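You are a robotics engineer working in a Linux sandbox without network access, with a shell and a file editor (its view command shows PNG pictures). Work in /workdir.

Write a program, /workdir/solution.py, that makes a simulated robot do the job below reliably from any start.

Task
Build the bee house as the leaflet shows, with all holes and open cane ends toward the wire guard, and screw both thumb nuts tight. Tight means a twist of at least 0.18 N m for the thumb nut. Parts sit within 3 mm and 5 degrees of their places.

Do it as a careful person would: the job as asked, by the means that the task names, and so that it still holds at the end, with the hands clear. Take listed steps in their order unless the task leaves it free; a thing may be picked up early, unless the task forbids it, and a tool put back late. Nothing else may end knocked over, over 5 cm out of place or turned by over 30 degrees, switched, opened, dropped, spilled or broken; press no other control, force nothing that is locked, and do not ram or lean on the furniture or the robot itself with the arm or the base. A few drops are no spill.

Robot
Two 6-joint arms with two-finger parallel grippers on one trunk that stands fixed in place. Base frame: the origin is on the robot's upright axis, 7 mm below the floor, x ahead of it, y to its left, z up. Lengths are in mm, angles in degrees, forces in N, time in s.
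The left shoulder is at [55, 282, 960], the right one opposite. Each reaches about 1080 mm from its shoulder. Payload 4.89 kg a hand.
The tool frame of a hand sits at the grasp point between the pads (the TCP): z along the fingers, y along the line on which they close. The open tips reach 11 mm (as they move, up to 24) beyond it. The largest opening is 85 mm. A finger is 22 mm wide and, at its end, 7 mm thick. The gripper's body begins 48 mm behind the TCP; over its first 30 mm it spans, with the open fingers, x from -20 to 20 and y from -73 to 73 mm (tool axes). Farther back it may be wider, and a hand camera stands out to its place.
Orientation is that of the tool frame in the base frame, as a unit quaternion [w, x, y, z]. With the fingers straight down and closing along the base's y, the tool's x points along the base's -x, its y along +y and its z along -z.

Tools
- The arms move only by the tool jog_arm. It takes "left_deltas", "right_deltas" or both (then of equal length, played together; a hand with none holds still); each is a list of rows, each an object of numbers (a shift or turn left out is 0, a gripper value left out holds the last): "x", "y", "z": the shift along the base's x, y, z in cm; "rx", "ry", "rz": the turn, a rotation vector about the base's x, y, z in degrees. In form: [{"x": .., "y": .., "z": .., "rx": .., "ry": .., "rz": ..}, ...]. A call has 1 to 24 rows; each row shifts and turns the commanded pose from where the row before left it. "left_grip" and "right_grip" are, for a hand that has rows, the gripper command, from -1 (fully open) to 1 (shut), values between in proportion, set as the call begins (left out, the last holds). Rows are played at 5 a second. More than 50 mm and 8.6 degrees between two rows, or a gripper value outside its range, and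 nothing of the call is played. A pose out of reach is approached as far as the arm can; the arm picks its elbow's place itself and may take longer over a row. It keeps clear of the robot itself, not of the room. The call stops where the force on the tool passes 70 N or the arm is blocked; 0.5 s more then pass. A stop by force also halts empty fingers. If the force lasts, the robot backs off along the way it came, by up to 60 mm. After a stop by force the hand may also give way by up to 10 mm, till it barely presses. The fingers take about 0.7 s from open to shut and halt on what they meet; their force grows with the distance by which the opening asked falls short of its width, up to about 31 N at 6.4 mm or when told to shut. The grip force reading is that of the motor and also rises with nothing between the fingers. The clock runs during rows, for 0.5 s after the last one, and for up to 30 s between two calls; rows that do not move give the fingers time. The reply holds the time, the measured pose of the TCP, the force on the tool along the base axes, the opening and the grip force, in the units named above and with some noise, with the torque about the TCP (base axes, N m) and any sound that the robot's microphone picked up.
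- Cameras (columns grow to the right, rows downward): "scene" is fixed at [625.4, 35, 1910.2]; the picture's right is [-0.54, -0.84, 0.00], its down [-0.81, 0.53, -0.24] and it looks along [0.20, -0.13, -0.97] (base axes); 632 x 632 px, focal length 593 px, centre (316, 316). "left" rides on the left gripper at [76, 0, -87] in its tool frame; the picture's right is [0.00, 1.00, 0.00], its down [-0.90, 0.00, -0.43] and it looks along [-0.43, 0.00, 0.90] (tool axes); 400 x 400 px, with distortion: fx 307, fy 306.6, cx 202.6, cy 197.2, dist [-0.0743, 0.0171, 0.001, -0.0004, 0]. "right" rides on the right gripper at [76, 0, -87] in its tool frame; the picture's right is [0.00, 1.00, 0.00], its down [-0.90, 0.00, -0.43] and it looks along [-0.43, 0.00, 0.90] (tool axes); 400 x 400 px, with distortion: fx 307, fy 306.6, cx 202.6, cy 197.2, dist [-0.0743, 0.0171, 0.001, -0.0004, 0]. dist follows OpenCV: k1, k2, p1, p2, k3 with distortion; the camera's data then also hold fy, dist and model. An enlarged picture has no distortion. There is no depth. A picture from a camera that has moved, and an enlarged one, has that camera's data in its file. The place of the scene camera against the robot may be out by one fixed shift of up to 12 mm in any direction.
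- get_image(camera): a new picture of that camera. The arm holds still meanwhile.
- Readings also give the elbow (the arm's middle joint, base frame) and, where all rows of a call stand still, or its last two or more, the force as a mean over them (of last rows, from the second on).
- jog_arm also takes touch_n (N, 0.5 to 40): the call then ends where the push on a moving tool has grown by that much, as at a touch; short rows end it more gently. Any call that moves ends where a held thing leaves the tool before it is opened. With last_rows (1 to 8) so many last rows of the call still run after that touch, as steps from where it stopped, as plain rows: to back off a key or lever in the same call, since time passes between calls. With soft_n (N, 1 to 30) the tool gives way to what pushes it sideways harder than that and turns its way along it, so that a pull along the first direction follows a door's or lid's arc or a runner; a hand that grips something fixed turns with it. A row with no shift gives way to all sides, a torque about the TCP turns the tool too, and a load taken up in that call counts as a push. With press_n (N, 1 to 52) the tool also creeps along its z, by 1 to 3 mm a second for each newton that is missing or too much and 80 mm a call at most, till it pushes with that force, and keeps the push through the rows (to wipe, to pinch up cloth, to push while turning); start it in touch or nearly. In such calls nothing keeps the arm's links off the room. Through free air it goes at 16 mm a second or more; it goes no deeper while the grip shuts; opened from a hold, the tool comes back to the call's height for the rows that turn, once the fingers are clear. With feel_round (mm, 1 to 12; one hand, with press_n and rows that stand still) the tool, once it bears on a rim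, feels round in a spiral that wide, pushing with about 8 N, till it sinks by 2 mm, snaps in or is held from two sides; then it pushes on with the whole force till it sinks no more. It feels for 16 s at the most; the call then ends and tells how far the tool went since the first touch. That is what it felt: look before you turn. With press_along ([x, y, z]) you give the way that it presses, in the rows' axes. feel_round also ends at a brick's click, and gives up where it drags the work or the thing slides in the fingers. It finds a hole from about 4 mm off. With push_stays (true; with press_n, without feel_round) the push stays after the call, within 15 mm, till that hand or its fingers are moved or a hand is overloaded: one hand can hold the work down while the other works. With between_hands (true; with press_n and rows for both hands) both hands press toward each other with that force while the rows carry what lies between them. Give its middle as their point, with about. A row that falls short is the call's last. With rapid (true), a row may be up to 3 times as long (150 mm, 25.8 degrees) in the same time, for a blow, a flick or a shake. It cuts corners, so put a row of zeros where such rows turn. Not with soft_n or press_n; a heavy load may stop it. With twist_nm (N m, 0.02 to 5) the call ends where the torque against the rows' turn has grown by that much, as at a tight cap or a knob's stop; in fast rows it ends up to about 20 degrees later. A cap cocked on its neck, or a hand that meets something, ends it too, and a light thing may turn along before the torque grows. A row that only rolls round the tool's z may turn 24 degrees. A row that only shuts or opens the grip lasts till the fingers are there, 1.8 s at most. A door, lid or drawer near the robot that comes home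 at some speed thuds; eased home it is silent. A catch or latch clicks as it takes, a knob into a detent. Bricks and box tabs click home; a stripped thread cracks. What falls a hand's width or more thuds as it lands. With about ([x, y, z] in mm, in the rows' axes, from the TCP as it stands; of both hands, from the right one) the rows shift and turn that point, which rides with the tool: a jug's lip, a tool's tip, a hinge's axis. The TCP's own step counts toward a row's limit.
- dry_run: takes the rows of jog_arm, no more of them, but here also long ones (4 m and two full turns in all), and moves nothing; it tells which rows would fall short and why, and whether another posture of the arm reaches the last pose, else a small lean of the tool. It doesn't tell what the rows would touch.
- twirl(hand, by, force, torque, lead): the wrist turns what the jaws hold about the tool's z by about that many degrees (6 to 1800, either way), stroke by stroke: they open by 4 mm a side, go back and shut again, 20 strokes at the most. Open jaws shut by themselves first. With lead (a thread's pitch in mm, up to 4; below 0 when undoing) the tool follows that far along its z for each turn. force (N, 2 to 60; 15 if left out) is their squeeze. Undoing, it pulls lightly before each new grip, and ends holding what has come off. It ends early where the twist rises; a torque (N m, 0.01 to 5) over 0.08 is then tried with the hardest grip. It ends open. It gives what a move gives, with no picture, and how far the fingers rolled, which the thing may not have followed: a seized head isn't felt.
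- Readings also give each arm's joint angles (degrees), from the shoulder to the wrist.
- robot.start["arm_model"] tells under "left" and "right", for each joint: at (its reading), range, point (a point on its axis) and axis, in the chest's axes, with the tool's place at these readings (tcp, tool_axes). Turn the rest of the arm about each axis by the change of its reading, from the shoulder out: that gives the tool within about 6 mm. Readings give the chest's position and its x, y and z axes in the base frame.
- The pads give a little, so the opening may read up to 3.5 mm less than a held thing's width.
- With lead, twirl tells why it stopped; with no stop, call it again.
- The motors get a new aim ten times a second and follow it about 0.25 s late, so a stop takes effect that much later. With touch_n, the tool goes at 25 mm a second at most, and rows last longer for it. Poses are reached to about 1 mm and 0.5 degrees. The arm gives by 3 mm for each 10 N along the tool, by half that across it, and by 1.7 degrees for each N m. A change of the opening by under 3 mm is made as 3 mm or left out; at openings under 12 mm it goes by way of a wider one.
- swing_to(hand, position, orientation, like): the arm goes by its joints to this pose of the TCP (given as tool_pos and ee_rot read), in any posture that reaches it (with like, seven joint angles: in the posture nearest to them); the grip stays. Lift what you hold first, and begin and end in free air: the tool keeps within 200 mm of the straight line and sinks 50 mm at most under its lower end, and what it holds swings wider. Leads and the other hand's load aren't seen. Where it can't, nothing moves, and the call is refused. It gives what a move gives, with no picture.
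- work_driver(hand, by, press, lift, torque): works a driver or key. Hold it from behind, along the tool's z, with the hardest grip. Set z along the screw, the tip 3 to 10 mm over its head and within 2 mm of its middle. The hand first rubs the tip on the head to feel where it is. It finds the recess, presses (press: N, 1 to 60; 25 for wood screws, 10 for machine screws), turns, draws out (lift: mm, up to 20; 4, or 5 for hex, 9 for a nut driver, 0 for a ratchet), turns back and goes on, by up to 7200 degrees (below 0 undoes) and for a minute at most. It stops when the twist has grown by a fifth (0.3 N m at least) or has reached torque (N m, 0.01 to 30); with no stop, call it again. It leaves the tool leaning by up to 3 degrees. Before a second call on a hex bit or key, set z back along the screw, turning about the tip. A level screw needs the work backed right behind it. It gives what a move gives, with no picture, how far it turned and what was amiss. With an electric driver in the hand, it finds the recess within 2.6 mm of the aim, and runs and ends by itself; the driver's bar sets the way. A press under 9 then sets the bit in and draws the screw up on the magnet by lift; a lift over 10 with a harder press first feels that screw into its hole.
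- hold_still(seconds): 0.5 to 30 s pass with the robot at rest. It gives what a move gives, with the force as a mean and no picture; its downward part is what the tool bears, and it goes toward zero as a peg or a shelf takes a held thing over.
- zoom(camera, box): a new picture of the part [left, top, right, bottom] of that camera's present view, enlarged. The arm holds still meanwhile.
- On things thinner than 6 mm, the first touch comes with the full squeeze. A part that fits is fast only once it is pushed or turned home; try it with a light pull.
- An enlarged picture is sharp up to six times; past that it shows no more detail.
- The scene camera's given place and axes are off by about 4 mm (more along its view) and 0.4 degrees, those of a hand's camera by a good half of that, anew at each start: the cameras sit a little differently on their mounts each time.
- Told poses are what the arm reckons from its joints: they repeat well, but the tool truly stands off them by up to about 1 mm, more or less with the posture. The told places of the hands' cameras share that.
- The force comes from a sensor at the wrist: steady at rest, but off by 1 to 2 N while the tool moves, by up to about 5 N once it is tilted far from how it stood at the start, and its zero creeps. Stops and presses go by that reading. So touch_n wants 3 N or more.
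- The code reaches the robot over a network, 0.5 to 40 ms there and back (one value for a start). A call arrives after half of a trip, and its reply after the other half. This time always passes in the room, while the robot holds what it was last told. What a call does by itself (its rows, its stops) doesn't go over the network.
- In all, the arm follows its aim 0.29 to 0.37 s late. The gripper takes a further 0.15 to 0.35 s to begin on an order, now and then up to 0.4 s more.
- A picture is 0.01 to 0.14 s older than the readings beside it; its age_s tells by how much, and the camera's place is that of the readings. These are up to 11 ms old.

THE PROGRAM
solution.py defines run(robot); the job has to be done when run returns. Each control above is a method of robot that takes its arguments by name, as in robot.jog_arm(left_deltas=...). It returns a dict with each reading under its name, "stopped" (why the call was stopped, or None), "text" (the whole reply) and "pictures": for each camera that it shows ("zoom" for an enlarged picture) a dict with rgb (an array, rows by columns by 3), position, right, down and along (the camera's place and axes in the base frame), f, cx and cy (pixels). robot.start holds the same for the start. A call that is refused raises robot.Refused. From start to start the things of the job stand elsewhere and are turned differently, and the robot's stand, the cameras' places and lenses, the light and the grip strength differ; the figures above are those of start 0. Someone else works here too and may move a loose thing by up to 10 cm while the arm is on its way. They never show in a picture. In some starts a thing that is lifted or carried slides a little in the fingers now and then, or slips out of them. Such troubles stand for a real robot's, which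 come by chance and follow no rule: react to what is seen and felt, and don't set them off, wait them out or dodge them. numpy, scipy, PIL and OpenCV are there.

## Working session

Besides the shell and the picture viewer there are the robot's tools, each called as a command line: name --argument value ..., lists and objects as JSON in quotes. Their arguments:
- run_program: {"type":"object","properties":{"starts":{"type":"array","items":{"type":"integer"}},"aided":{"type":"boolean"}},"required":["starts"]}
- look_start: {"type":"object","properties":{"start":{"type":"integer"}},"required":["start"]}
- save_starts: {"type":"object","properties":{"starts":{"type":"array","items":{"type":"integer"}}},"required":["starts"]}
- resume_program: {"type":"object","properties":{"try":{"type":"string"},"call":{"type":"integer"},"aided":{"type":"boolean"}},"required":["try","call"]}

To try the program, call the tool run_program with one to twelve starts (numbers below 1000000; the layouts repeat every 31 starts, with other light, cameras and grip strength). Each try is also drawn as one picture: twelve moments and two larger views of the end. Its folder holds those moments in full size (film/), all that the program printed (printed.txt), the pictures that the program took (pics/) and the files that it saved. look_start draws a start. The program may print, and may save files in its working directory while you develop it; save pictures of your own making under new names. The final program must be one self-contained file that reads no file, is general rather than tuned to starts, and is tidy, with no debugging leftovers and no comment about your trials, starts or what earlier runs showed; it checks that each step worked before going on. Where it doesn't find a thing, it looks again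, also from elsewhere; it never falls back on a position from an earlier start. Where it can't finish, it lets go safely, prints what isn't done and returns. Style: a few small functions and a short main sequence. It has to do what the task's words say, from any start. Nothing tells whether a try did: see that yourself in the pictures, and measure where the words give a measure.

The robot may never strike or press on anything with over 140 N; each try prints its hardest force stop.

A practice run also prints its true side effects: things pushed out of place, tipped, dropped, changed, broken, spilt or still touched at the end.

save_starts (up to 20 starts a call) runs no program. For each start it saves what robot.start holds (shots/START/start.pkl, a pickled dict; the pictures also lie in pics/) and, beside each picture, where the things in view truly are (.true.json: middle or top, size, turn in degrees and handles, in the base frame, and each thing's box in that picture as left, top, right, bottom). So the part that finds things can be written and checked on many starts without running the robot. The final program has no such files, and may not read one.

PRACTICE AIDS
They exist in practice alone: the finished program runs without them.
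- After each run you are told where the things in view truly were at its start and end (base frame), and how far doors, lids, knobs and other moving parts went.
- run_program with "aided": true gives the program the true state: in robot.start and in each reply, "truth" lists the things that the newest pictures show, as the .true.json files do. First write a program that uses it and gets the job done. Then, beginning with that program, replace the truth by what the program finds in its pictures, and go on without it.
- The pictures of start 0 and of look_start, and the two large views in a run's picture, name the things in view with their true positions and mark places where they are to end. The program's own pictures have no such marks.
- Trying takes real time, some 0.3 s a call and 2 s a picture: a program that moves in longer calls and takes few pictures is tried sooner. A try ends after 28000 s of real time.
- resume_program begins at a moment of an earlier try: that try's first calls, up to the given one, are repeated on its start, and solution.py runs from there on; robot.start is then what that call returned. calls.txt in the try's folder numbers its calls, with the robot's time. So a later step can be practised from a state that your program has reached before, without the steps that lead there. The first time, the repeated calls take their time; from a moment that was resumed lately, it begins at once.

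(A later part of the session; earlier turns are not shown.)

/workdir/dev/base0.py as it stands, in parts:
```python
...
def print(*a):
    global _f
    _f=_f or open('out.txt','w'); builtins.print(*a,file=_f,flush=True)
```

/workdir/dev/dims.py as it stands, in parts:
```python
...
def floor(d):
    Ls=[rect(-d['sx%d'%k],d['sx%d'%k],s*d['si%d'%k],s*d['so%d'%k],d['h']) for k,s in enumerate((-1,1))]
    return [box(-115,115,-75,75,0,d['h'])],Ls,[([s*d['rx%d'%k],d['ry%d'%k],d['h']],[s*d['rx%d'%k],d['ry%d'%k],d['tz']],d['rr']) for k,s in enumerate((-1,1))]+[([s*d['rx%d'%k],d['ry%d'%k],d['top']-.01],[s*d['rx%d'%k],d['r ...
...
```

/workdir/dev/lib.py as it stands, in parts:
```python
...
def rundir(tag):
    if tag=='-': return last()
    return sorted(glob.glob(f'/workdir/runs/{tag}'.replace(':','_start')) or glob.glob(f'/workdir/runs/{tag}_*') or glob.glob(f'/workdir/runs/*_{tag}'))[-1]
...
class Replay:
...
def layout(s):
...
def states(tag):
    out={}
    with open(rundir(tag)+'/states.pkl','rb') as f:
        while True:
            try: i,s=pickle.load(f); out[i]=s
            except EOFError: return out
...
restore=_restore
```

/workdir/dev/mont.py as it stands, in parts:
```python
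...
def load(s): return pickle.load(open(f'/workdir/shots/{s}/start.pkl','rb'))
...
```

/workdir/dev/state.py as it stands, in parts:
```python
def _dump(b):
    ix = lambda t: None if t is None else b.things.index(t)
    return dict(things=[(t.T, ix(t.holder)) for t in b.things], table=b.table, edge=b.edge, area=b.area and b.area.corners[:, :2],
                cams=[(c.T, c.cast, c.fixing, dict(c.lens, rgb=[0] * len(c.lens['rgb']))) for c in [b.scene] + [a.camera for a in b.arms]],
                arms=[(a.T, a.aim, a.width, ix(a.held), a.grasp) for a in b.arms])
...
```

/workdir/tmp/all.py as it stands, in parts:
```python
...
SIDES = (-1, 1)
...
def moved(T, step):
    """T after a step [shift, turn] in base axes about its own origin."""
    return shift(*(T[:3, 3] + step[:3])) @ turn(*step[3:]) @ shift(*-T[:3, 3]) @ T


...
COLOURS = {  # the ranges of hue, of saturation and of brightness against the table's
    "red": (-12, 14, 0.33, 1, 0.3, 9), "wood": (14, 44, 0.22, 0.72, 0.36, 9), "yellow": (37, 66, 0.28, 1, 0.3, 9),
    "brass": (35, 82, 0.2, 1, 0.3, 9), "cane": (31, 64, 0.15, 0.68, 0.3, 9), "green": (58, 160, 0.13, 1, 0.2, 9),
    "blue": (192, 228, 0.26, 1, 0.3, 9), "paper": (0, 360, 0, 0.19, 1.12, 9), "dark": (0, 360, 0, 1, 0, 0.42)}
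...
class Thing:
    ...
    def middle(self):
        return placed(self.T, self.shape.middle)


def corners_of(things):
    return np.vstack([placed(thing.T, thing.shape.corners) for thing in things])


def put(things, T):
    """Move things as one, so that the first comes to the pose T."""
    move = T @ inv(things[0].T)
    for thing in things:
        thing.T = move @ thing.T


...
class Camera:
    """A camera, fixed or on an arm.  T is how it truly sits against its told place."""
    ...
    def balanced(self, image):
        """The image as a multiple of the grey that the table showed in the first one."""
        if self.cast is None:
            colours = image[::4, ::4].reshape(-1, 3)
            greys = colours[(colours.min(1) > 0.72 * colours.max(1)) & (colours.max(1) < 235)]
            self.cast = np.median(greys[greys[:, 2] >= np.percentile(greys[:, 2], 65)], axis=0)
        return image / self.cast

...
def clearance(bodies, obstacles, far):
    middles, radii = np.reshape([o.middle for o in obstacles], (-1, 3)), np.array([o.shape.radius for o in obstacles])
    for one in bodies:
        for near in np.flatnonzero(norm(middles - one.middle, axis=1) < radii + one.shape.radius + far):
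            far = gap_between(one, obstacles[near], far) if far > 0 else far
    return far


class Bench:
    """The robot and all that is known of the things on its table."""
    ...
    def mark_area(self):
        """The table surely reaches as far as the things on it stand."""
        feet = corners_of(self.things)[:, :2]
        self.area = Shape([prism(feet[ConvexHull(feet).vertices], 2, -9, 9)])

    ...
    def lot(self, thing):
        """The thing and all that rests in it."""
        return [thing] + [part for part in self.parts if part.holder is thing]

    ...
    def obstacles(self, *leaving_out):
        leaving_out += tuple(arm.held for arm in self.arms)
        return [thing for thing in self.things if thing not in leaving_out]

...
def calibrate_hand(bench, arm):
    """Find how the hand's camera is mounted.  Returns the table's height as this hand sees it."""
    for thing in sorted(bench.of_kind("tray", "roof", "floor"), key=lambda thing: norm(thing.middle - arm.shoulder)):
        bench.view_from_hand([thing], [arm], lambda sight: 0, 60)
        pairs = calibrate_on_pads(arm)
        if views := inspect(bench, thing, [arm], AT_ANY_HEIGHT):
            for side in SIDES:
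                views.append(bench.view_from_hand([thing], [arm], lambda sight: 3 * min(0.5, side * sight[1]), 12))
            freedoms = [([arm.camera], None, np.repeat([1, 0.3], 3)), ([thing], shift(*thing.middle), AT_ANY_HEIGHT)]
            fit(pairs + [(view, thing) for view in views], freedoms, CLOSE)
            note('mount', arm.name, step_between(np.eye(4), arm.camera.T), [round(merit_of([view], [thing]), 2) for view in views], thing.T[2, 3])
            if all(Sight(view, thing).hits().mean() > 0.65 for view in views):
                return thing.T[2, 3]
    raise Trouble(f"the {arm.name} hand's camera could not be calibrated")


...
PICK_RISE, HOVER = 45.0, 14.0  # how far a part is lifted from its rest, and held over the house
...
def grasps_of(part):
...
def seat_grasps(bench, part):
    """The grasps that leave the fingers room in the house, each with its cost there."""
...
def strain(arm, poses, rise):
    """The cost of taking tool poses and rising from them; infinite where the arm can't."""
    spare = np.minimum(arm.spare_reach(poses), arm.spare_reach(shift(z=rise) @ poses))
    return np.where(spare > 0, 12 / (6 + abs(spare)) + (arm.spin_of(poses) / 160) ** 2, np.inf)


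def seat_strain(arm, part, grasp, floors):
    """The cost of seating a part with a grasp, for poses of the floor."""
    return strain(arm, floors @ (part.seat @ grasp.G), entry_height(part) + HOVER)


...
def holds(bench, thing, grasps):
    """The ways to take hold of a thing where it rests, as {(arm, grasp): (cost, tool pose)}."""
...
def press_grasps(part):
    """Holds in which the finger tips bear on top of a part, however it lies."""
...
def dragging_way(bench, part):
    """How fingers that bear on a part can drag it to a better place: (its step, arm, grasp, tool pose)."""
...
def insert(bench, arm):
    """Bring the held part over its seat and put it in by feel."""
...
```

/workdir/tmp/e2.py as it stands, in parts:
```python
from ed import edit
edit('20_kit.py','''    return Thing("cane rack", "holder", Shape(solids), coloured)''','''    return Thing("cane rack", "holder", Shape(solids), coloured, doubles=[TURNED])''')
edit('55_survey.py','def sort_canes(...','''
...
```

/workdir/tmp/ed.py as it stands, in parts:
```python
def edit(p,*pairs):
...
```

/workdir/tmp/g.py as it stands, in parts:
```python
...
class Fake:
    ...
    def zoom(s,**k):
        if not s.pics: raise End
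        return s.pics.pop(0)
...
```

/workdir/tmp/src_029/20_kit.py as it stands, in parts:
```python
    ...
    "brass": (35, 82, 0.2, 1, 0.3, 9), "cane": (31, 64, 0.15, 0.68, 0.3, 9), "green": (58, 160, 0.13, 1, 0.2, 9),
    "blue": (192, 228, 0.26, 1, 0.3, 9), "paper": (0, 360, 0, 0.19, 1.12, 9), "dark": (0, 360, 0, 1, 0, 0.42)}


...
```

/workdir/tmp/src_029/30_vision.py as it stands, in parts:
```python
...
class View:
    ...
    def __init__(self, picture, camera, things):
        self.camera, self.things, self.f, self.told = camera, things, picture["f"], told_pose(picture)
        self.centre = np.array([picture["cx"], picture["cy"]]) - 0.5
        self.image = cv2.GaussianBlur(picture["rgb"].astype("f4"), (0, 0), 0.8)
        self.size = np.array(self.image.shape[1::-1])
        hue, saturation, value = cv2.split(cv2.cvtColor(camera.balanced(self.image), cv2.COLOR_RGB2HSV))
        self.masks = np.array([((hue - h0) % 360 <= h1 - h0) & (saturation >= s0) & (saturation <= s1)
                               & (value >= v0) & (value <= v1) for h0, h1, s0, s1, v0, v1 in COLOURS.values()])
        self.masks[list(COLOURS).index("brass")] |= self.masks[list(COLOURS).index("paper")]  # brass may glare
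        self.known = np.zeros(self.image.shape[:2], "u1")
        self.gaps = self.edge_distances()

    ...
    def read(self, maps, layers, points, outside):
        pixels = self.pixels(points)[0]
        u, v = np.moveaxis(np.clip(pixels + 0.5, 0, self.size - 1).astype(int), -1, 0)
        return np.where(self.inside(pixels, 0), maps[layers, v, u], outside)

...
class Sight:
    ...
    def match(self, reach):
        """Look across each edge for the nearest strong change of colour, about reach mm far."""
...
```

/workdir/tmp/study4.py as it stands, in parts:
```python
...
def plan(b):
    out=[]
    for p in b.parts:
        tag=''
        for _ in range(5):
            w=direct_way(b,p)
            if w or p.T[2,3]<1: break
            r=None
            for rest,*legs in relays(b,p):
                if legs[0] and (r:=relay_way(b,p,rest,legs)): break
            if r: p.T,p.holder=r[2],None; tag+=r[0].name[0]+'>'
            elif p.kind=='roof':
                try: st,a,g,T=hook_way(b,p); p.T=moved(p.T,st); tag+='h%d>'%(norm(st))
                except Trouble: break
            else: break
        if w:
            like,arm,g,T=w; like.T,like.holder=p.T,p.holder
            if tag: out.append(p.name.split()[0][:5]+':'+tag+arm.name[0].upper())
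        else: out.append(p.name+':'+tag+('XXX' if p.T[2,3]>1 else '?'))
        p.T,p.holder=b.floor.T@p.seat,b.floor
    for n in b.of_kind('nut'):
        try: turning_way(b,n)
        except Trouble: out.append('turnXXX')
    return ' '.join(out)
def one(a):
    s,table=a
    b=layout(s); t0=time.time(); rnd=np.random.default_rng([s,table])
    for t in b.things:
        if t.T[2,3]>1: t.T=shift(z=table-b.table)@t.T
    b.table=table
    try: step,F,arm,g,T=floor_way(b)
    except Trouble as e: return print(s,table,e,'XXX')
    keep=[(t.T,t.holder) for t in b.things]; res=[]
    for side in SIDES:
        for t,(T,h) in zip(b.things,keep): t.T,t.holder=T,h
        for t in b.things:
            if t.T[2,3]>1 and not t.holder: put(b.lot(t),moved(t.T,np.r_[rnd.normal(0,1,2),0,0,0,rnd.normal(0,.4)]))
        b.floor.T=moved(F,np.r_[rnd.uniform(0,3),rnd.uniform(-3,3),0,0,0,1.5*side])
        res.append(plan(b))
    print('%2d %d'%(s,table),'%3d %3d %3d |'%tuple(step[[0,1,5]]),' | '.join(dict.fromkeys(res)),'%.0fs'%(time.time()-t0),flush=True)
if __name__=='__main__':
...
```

View /workdir/tmp/a.png

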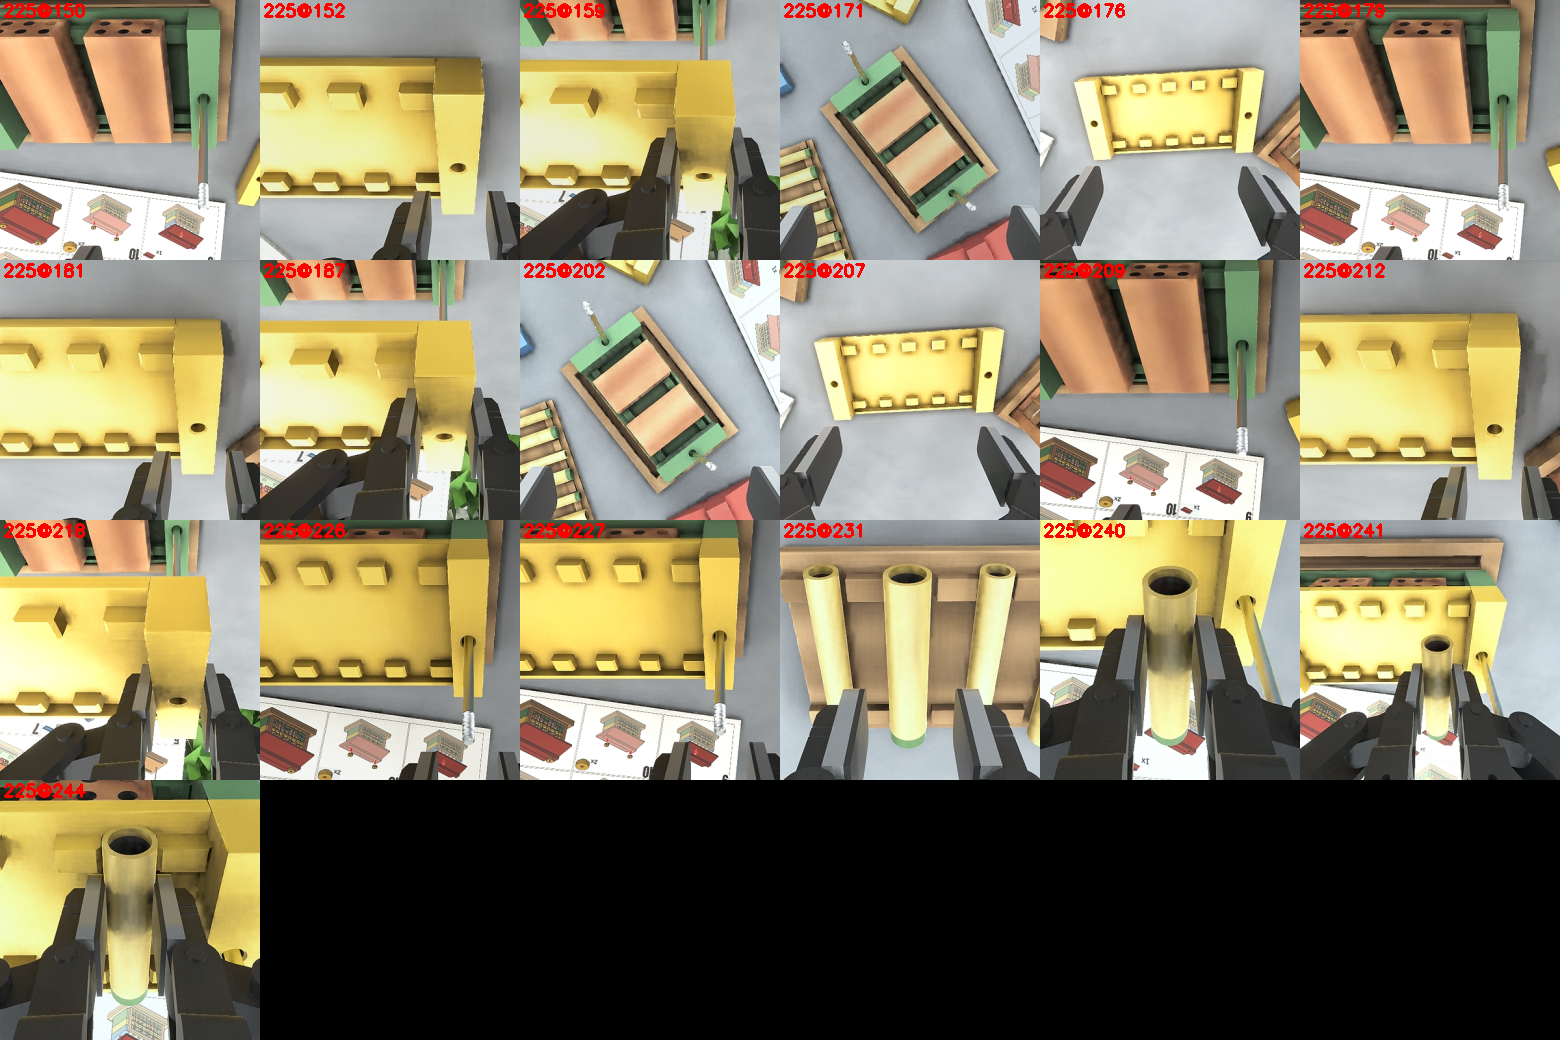

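```bash
cd /workdir && cat > tmp/c.py <<'E'
import sys; sys.path.insert(0,"/workdir/dev"); from lib import *
d='runs/029_start225/pics/'
def rd(n): return cv2.GaussianBlur(cv2.imread(d+n)[...,::-1].astype('f4'),(0,0),.8)
class C: cast=None
first=sorted(glob.glob(d+'0*zoom.png'))[1]; Camera.balanced(C,rd(first.split('/')[-1])); print(first,C.cast)
out=[]
for n in (159,187,218,176):
    im=rd(f'{n}_zoom.png'); h,s,v=cv2.split(cv2.cvtColor(im/C.cast,cv2.COLOR_RGB2HSV))
    h0,h1,s0,s1,v0,v1=COLOURS['yellow']; m=((h-h0)%360<=h1-h0)&(s>=s0)
    glare=(im[...,:2].min(2)>245)&(im[...,2]<235)
    o=im.copy(); o[glare]=(0,200,255); o[m]=(255,0,255); out.append(np.vstack([cv2.resize(x,(400,400)) for x in (im,o)]))
    k=len(im)/260
    print(n,[(im[int(y*k),int(x*k)].round().tolist(),round(float(h[int(y*k),int(x*k)])),round(float(s[int(y*k),int(x*k)]),2)) for x,y in((60,160),(110,160),(185,200),(60,130))])
cv2.imwrite('tmp/a.png',np.hstack(out)[...,::-1])
E
python tmp/c.py
```

```text
runs/029_start225/pics/007_zoom.png [173.69 180.15 181.23]
159 [([236.0, 238.0, 186.0], 53, 0.25), ([236.0, 235.0, 158.0], 53, 0.36), ([236.0, 238.0, 205.0], 50, 0.17), ([236.0, 239.0, 193.0], 52, 0.22)]
187 [([244.0, 246.0, 197.0], 53, 0.23), ([245.0, 245.0, 168.0], 54, 0.34), ([243.0, 246.0, 214.0], 50, 0.16), ([245.0, 247.0, 197.0], 53, 0.23)]
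218 [([255.0, 255.0, 202.0], 51, 0.24), ([255.0, 247.0, 145.0], 52, 0.45), ([255.0, 255.0, 195.0], 52, 0.27), ([255.0, 255.0, 175.0], 53, 0.34)]
176 [([193.0, 192.0, 171.0], 45, 0.15), ([194.0, 198.0, 198.0], 12, 0.02), ([200.0, 206.0, 208.0], 328, 0.01), ([255.0, 255.0, 207.0], 50, 0.22)][ WARN:0@0.519] global loadsave.cpp:1063 imwrite_ Unsupported depth image for selected encoder is fallbacked to CV_8U.
```

View /workdir/tmp/a.png

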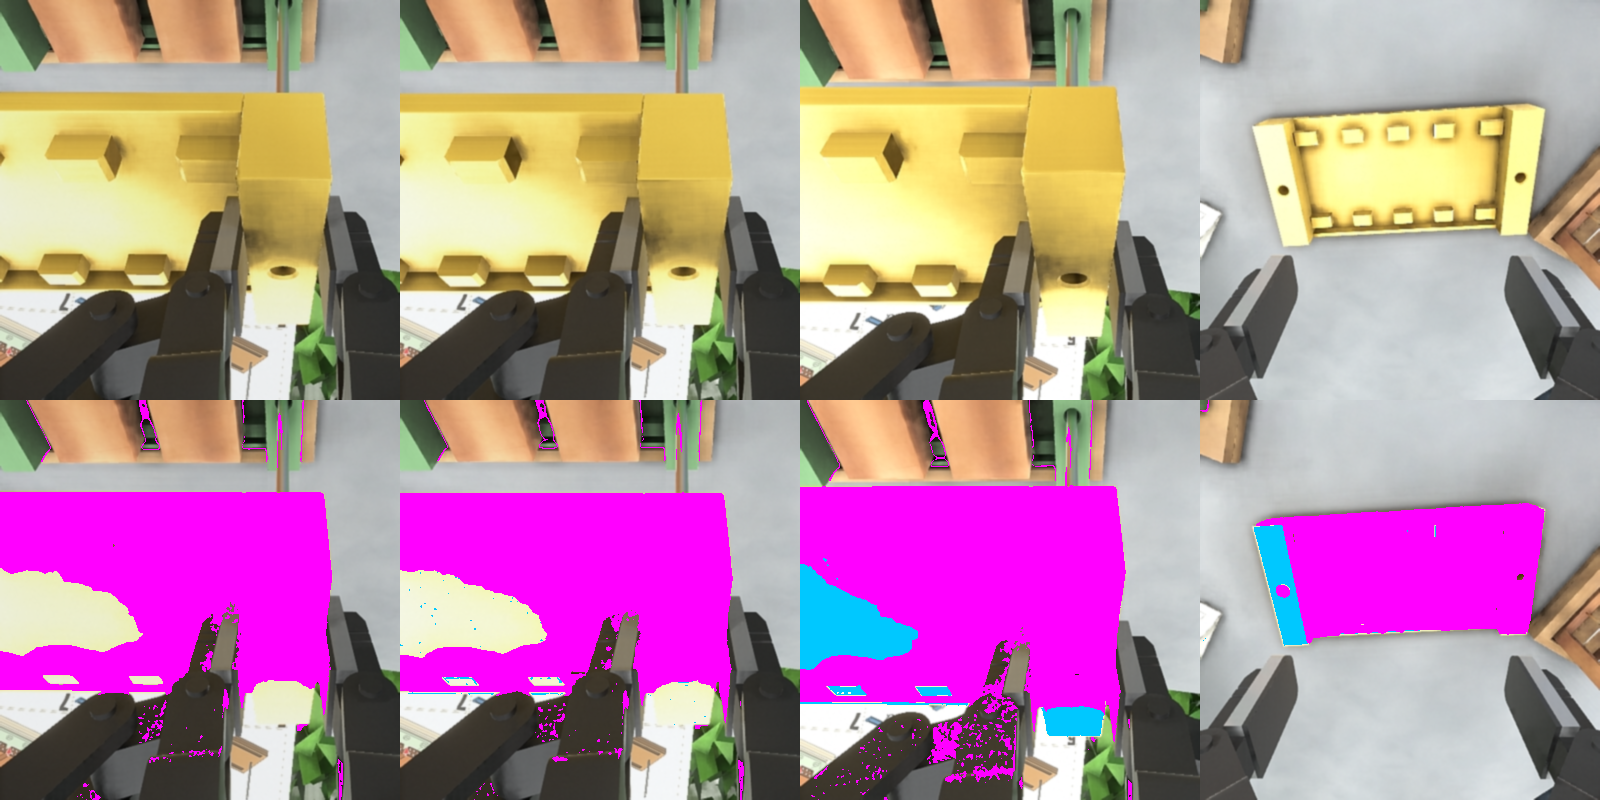

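```bash
cd /workdir/tmp && cat > c.py <<'E'
from ed import edit
edit('20_kit.py','''"paper": (0, 360, 0, 0.19, 1.12, 9), "dark": (0, 360, 0, 1, 0, 0.42)}
''','''"paper": (0, 360, 0, 0.19, 1.12, 9), "cream": (37, 66, 0.1, 1, 1.12, 9),
    "dark": (0, 360, 0, 1, 0, 0.42)}
IN_GLARE = {"brass": "paper", "yellow": "cream"}  # what a shiny colour may look like
''')
edit('30_vision.py','''        self.masks = np.array([((hue - h0) % 360 <= h1 - h0) & (saturation >= s0) & (saturation <= s1)
                               & (value >= v0) & (value <= v1) for h0, h1, s0, s1, v0, v1 in COLOURS.values()])
        self.masks[list(COLOURS).index("brass")] |= self.masks[list(COLOURS).index("paper")]  # brass may glare
''','''        masks = {colour: ((hue - h0) % 360 <= h1 - h0) & (saturation >= s0) & (saturation <= s1)
                 & (value >= v0) & (value <= v1) for colour, (h0, h1, s0, s1, v0, v1) in COLOURS.items()}
        self.masks = np.array([masks[colour] | masks[IN_GLARE.get(colour, colour)] for colour in COLOURS])
''')
E
python c.py; cat > c.py <<'E'
import glob,re,collections,numpy as np
R=collections.defaultdict(list)
for d in sorted(glob.glob('/workdir/runs/02[67]_*')):
    L=open(d+'/out.txt').read().split('\n')
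    for a,b in zip(L,L[1:]):
        m=re.match(r'\[(\d+) \d+s\] recheck ([a-z ]+) ([\d.]+) ([\d.]+)',a)
        if m: R['re',m[2]].append((max(float(m[3]),float(m[4])),d[-12:].replace('_start',':')+'@'+m[1]))
        m=re.match(r'\[(\d+) \d+s\] coarse scene ([a-z ]+) ([\d.]+)',a)
        if m: R['coarse',m[2]].append((float(m[3]),d[-12:].replace('_start',':')))
        m=re.match(r'\[(\d+) \d+s\] inspect ([a-z ]+) (left|right) ([\d.]+)',a)
        if m: R['inspect',m[2]].append((float(m[4]),d[-12:].replace('_start',':')+'@'+m[1]))
for k,v in sorted(R.items()):
    print(*k,len(v),np.median([x[0] for x in v]).round(2),' '.join(f'{a}/{c}' for a,c in sorted(v)[:5]))
E
python c.py; tail -n +26 study4.txt
```

```text
coarse blue tray 24 0.84 0.69/026:202 0.76/026:211 0.77/026:200 0.78/026:205 0.79/026:204
coarse cane rack 24 0.55 0.41/027:214 0.45/026:200 0.47/027:215 0.49/026:202 0.49/026:211
coarse drilled block 48 0.86 0.62/027:220 0.68/026:203 0.71/026:207 0.73/027:212 0.74/026:201
coarse floor 24 0.86 0.77/027:214 0.78/026:206 0.78/027:222 0.81/027:215 0.81/027:216
coarse green tray 24 0.78 0.7/026:202 0.7/026:209 0.7/027:214 0.7/027:218 0.73/026:201
coarse leaflet 24 0.58 0.48/026:202 0.48/026:207 0.48/027:219 0.48/027:220 0.49/026:205
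coarse panel stand 24 0.82 0.69/026:206 0.7/026:204 0.75/026:205 0.77/027:218 0.78/027:215
coarse roof 24 0.9 0.79/027:222 0.81/027:214 0.82/027:217 0.83/026:203 0.83/026:209
coarse thumb nut 48 0.76 0.4/026:205 0.71/026:210 0.71/027:214 0.71/027:218 0.72/026:202
coarse yellow tray 24 0.84 0.5/026:206 0.71/026:209 0.76/027:212 0.76/027:216 0.77/026:200
inspect back panel 1 0.92 0.92/027:215@429
inspect blue tray 61 0.83 0.79/027:215@30 0.8/026:200@58 0.8/026:210@57 0.81/026:200@29 0.81/026:206@13
inspect cane rack 27 0.67 0.37/026:210@51 0.45/026:200@47 0.45/026:209@51 0.51/026:210@66 0.55/026:204@48
inspect drilled block 56 0.87 0.0/027:217@122 0.01/027:213@96 0.08/027:221@40 0.79/026:200@43 0.8/026:203@42
inspect floor 80 0.84 0.0/026:209@951 0.16/026:209@862 0.36/026:209@851 0.38/026:209@866 0.4/026:209@969
inspect green tray 27 0.83 0.63/027:214@78 0.77/026:210@55 0.79/026:209@55 0.81/026:211@59 0.82/026:200@56
inspect panel stand 24 0.9 0.78/027:215@60 0.78/027:218@60 0.82/026:205@61 0.83/027:213@59 0.85/026:204@63
inspect roof 37 0.95 0.89/027:220@46 0.9/026:210@513 0.92/026:208@30 0.93/027:215@45 0.94/027:216@43
inspect thin cane 7 0.85 0.8/026:211@328 0.81/026:210@377 0.82/026:210@322 0.85/026:210@359 0.86/027:216@317
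inspect thumb nut 63 0.8 0.0/026:209@902 0.19/026:209@907 0.28/026:209@897 0.34/026:209@922 0.39/026:209@916
inspect wire guard 106 0.0 0.0/026:204@1013 0.0/026:204@1018 0.0/026:204@1022 0.0/026:204@1034 0.0/026:204@1041
inspect yellow tray 28 0.83 0.73/027:215@56 0.78/026:204@52 0.78/027:216@51 0.79/026:210@53 0.79/027:214@55
re back panel 32 0.76 0.61/027:221@431 0.63/026:211@419 0.63/027:223@402 0.67/027:214@411 0.67/027:221@443
re blue tray 24 0.82 0.75/026:210@245 0.76/027:222@251 0.77/027:217@270 0.77/027:221@273 0.78/027:212@231
re drilled block 125 0.86 0.57/026:204@139 0.71/027:213@111 0.71/027:213@115 0.71/027:216@97 0.75/027:217@141
re green tray 25 0.81 0.74/026:210@86 0.75/027:220@76 0.77/027:215@85 0.78/026:202@84 0.78/027:213@75
re roof 28 0.88 0.7/027:221@480 0.75/026:203@449 0.76/026:203@442 0.78/027:220@418 0.81/027:217@474
re thick cane 246 0.84 0.57/026:209@184 0.58/026:209@191 0.7/026:210@186 0.72/027:216@153 0.73/026:201@198
re thin cane 303 0.79 0.5/026:209@287 0.56/026:209@305 0.57/026:209@313 0.65/027:216@301 0.66/026:201@383
re thumb nut 67 0.82 0.49/026:209@945 0.65/026:209@535 0.68/026:201@518 0.73/026:207@466 0.74/026:200@411
re wire guard 27 0.82 0.6/027:215@363 0.64/027:214@367 0.64/027:218@380 0.67/027:214@355 0.71/026:202@352
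re yellow tray 32 0.7 0.55/027:220@133 0.59/026:204@152 0.6/026:205@126 0.6/026:206@134 0.6/027:223@147
```

```bash
cd /workdir && grep -E "coarse (left|right)" runs/*/out.txt | cut -c1-100 | tail -20; grep -h -E "coarse scene (cane rack|leaflet)" runs/*/out.txt | awk '{print $5,$NF}' | sort | awk '{a[$1]=a[$1]" "$2} END{for(k in a) print k, substr(a[k],1,100)}'; sleep 500; tail -n +26 tmp/study4.txt
```

```text
runs/023_start80/out.txt:[6 46s] coarse right thumb nut 0.71
cane  0.41 0.45 0.47 0.49 0.49 0.49 0.51 0.51 0.51 0.51 0.51 0.54 0.54 0.54 0.55 0.56 0.57 0.57 0.57 0.57
leaflet  0.48 0.48 0.48 0.48 0.48 0.48 0.48 0.49 0.51 0.51 0.51 0.51 0.51 0.53 0.53 0.54 0.55 0.56 0.57 0.57
25 732   0   0   0 | wire:l>R back:l>R 63s
26 732 -11   0  12 | thin:r>R 56s
27 732   0   0   0 | thumb nut:? 58s
28 732   0   0   0 | back:l>R 47s
29 732 -33 -22 -12 | thin:l>R back:l>R roof:h29>R 50s
30 732   0   0   0 | back:l>R thumb nut:? 67s
 0 749 -11 -22  24 | yello:l>R thin:l>R 51s
 1 749 -22  22 -24 | yello:l>R thin:r>R 53s
 2 749   0   0   0 | back:l>R | thin:l>R back:l>R 53s
 3 749   0   0   0 |  52s
 4 749 -22  22   0 | back:l>R roof:h80>R 59s
 5 749 -22   0  24 | yello:l>R thin:l>R 50s
 7 749 -44   0   0 |  55s
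 6 749   0  44  24 | yello:l>R thumb nut:? 70s
 9 749 -33   0   0 | thick:r>R thin:l>R roof:h94>R | thick:r>R thin:l>R roof:h95>R 49s
 8 749 -11   0  12 | roof:h45>r>L 52s
11 749   0   0   0 | yello:l>R thin:l>R 52s
10 749 -11   0   0 | thick:r>R thin:l>R roof:h34>r>L | drill:r>R thick:r>R thin:l>R roof:h35>r>L 54s
12 749   0   0   0 |  47s
13 749 -33   0 -12 | back:l>R 55s
```

```bash
cd /workdir && python - <<'E'
s=open('tmp/study4.py').read()
s=s.replace("    b=layout(s); t0","    b=layout(s) if s<200 else real(s); t0").replace("def one(a):",'''def real(s):
    import re
    tag=f'{26 if s<212 else 27:03d}:{s}'; i=int(re.search(r'\\[(\\d+) \\d+s\\] floor',open(rundir(tag)+'/out.txt').read())[1])
    b=Bench(Replay(tag)); S=states(tag); restore(b,S[min(k for k in S if k>i)])
    for a in b.arms: a.T=a.aim=a.home
    return b
def one(a):''')
open('tmp/study5.py','w').write(s)
E
sleep 540; tail -n +46 tmp/study4.txt
```

```text
15 749   0   0   0 | drill:r>L drill:r>L roof:h74>R 47s
14 749   0   0   0 | yello:l>R thin:r>R thumb nut:? thumb nut:? 71s
16 749   0   0   0 | wire:l>R back:l>R 59s
17 749 -33   0  12 | drill:r>L thumb:r>L 55s
19 749   0   0   0 | back:l>R thumb nut:? 55s
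18 749   0   0   0 | back:l>R thumb nut:XXX 80s
20 749   0   0   0 | wire:l>R back:l>R 69s
21 749   0   0   0 | thin:l>R thumb nut:? 72s
22 749 -33   0   0 | back:l>R 52s
23 749 -44   0 -24 | wire:l>R back:l>R 57s
24 749   0   0   0 | back:l>R 53s
25 749   0   0   0 | wire:l>R back:l>R 63s
26 749 -11   0  12 | thin:r>R 56s
27 749   0   0   0 | thumb nut:? 57s
28 749   0   0   0 | back:l>R 47s
29 749 -33 -22 -12 | thin:l>R back:l>R roof:h34>R | thin:l>R back:l>R roof:h29>R 50s
30 749   0   0   0 | back:l>R thumb nut:? 66s
```

```bash
cd /workdir && timeout 570 python tmp/study5.py "[(s,t) for s in (204,200,205,207,213,216,223) for t in (730,749)]"
```

```text
204 730   0   0   0 | back:l>R 62s
204 749   0   0   0 | back:l>R 62s
200 730   0   0   0 |  55s
200 749   0   0   0 | yello:l>R thin:r>R 61s
205 730   0   0   0 | back:l>R 53s
205 749   0   0   0 | back:l>R 53s
207 730   0   0   0 | thin:l>R 69s
207 749   0   0   0 |  66s
213 730   0   0   0 |  52s
213 749   0   0   0 |  52s
216 730   0   0   0 | back:l>R 60s
216 749   0   0   0 | back:l>R 59s
223 730   0   0   0 | back:l>R 64s
223 749   0   0   0 | back:l>R 62s
```

```bash
cd /workdir && python - <<'E'
s=open('tmp/study5.py').read()
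s=s.replace("    b.table=table\n",'''    b.table=table
    tops=[t for t in b.things if t.T[2,3]>1 and not t.holder and t is not b.leaflet]
    for t in tops*2:
        T=t.T; others=b.obstacles(*b.lot(t)); r0=norm(t.middle[:2])
        for _ in range(30):
            yaw={'floor':30,'block':90,'nut':90,'roof':15}.get(t.kind,5+10*(t is b.stand))
            put(b.lot(t),moved(T,np.r_[rnd.uniform(-15,15,2),0,0,0,rnd.uniform(-yaw,yaw)+180*(t.kind=='tray' and rnd.random()<.1)]))
            if clearance(b.lot(t),others,12)>=12: break
        else: put(b.lot(t),T)
    keep=b.things; b.things=[t for t in keep if t.T[2,3]>1]; b.mark_area(); b.things=keep
''').replace("for side in SIDES:\n        for t,(T,h)","for side in [rnd.choice(SIDES)]:\n        for t,(T,h)")
s=s.replace('''            else: break
        if w:''','''            elif p.holder or all(seat_strain(a,p,g,b.floor.T)==np.inf for a in b.arms for g in seat_grasps(b,p)): tag+='SEAT' ; break
            else:
                try: st,a,g,T=dragging_way(b,p); p.T=moved(p.T,st); tag+='DRAG%d>'%norm(st[:2])
                except Trouble: break
        if not w and p.T[2,3]>1: tag+=str(p.middle.round()); pickle.dump(lib._dump(b),open('/workdir/tmp/bad_%s_%d.pkl'%(b.key,b.parts.index(p)),'wb'))
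        if w:''').replace("    for t in b.things:\n        if t.T[2,3]>1: t.T=shift","    b.key=f'{s}_{table}'\n    for t in b.things:\n        if t.T[2,3]>1: t.T=shift")
open('tmp/study6.py','w').write(s)
E
nohup python tmp/study6.py "[(s,731+(s*7+k*9)%19) for k in (0,1) for s in [*range(200,224),*range(7,14)]]" > tmp/study6.txt 2>&1 &
sleep 575; cat tmp/study6.txt
```

```text
201 732 -22   0   0 | roof:h44>R 31s
200 744   0   0   0 |  39s
202 739   0   0   0 | wire:l>R back:l>R 44s
203 746 -33   0  24 | drill:r>L thin:l>L thumb:r>L 38s
205 741   0   0   0 | back:l>R 33s
204 734   0   0   0 |  43s
207 736   0   0   0 | drill:r>L 43s
206 748 -44   0 -24 | thick:r>R 60s
208 743   0   0   0 | green tray:[824. 155. 765.]XXX back:l>R 37s
209 731   0   0   0 | wire:l>R back:l>R 40s
210 738   0   0   0 |  37s
211 745   0   0   0 | yello:DRAG182>R wire:l>R back:l>R 44s
212 733   0   0   0 |  38s
213 740 -44   0 -24 |  42s
214 747 -33   0   0 | thin:l>R back:l>R 35s
215 735 -11 -22   0 | back:l>R roof:h30>R 29s
216 742   0   0   0 |  34s
217 749  11  22  24 | yello:l>R 30s
218 737 -11 -22 -24 | thin:r>R 31s
219 744   0   0   0 | yello:l>R back:l>R 35s
220 732   0   0   0 | thumb:r>L 38s
221 739 -33   0   0 | roof:h89>R 41s
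222 746   0   0   0 |  29s
223 734   0   0   0 | wire:l>R back:l>R 50s
 7 742   0   0   0 | roof:r>L 41s
 8 749 -22   0 -12 | thin:l>R 29s
 9 737 -22   0  12 | roof:h104>r>L 32s
10 744 -33  22  24 | thick:r>R thin:l>R roof:h39>r>L 35s
11 732   0   0   0 | yello:l>R back:l>R 33s
```

```bash
cd /workdir && sleep 575; wc -l tmp/study6.txt
```

```text
61 tmp/study6.txt
```

```bash
cd /workdir && sleep 240; wc -l tmp/study6.txt; grep -E "XXX|DRAG|SEAT|Error" tmp/study6.txt
```

```text
62 tmp/study6.txt
208 743   0   0   0 | green tray:[824. 155. 765.]XXX back:l>R 37s
211 745   0   0   0 | yello:DRAG182>R wire:l>R back:l>R 44s
217 739 -11   0  12 | yellow tray:[1065.  174.  754.]XXX thin:l>R 32s
222 736   0   0   0 | green tray:[831.  62. 758.]XXX 35s
```

```bash
cd /workdir && ls tmp/bad_*; cat > tmp/t_bad.py <<'E'
import sys; sys.path.insert(0,"/workdir/dev"); from lib import *
ims=[]
for f in sys.argv[1:] or sorted(glob.glob('/workdir/tmp/bad_*')):
    b=Bench(Replay('027:212')); restore(b,pickle.load(open(f,'rb'))); p=b.parts[int(f[:-4].split('_')[-1])]
    G=grasps_of(p); H=holds(b,p,G); S=seat_grasps(b,p)
    print(f,p.name,vec(p.T),'reach',[sum(strain(a,p.T@g.G,PICK_RISE)<np.inf for g in G) for a in b.arms],'holds',[sum(k[0] is a for k in H) for a in b.arms],
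      'seat',[sum(seat_strain(a,p,g,b.floor.T)<np.inf for g in S) for a in b.arms],'both',sum(g in S and seat_strain(a,p,g,b.floor.T)<np.inf for a,g in H),'press',len(holds(b,p,press_grasps(p))))
    im=np.full((500,900,3),255,'u1'); px=lambda q:np.c_[450-q[:,1]/2,(1350-q[:,0])/2].astype('i4')
    cv2.polylines(im,[cv2.convexHull(px(b.area.corners))],True,(200,200,200))
    for t in b.things: cv2.polylines(im,[cv2.convexHull(px(corners_of([t])))],True,(0,0,255) if t is p else (0,160,0) if t is b.floor else (0,0,0))
    ims.append(im[:,50:850])
while len(ims)%2: ims.append(ims[0]*0)
cv2.imwrite('/workdir/tmp/a.png',np.vstack([np.hstack(ims[k:k+2]) for k in range(0,len(ims),2)]))
E
python tmp/t_bad.py
```

```text
tmp/bad_208_743_0.pkl
tmp/bad_217_739_3.pkl
tmp/bad_222_736_0.pkl
/workdir/tmp/bad_208_743_0.pkl green tray [823.64 155.06 743.     0.     0.    89.41] reach [np.int64(127), np.int64(80)] holds [80, 64] seat [np.int64(35), np.int64(56)] both 0 press 48
/workdir/tmp/bad_217_739_3.pkl yellow tray [1064.61  174.02  739.      0.     -0.     -1.84] reach [np.int64(0), np.int64(0)] holds [0, 0] seat [np.int64(16), np.int64(40)] both 0 press 0
/workdir/tmp/bad_222_736_0.pkl green tray [830.96  62.19 736.     0.     0.    93.27] reach [np.int64(156), np.int64(126)] holds [156, 126] seat [np.int64(0), np.int64(56)] both 0 press 49
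```

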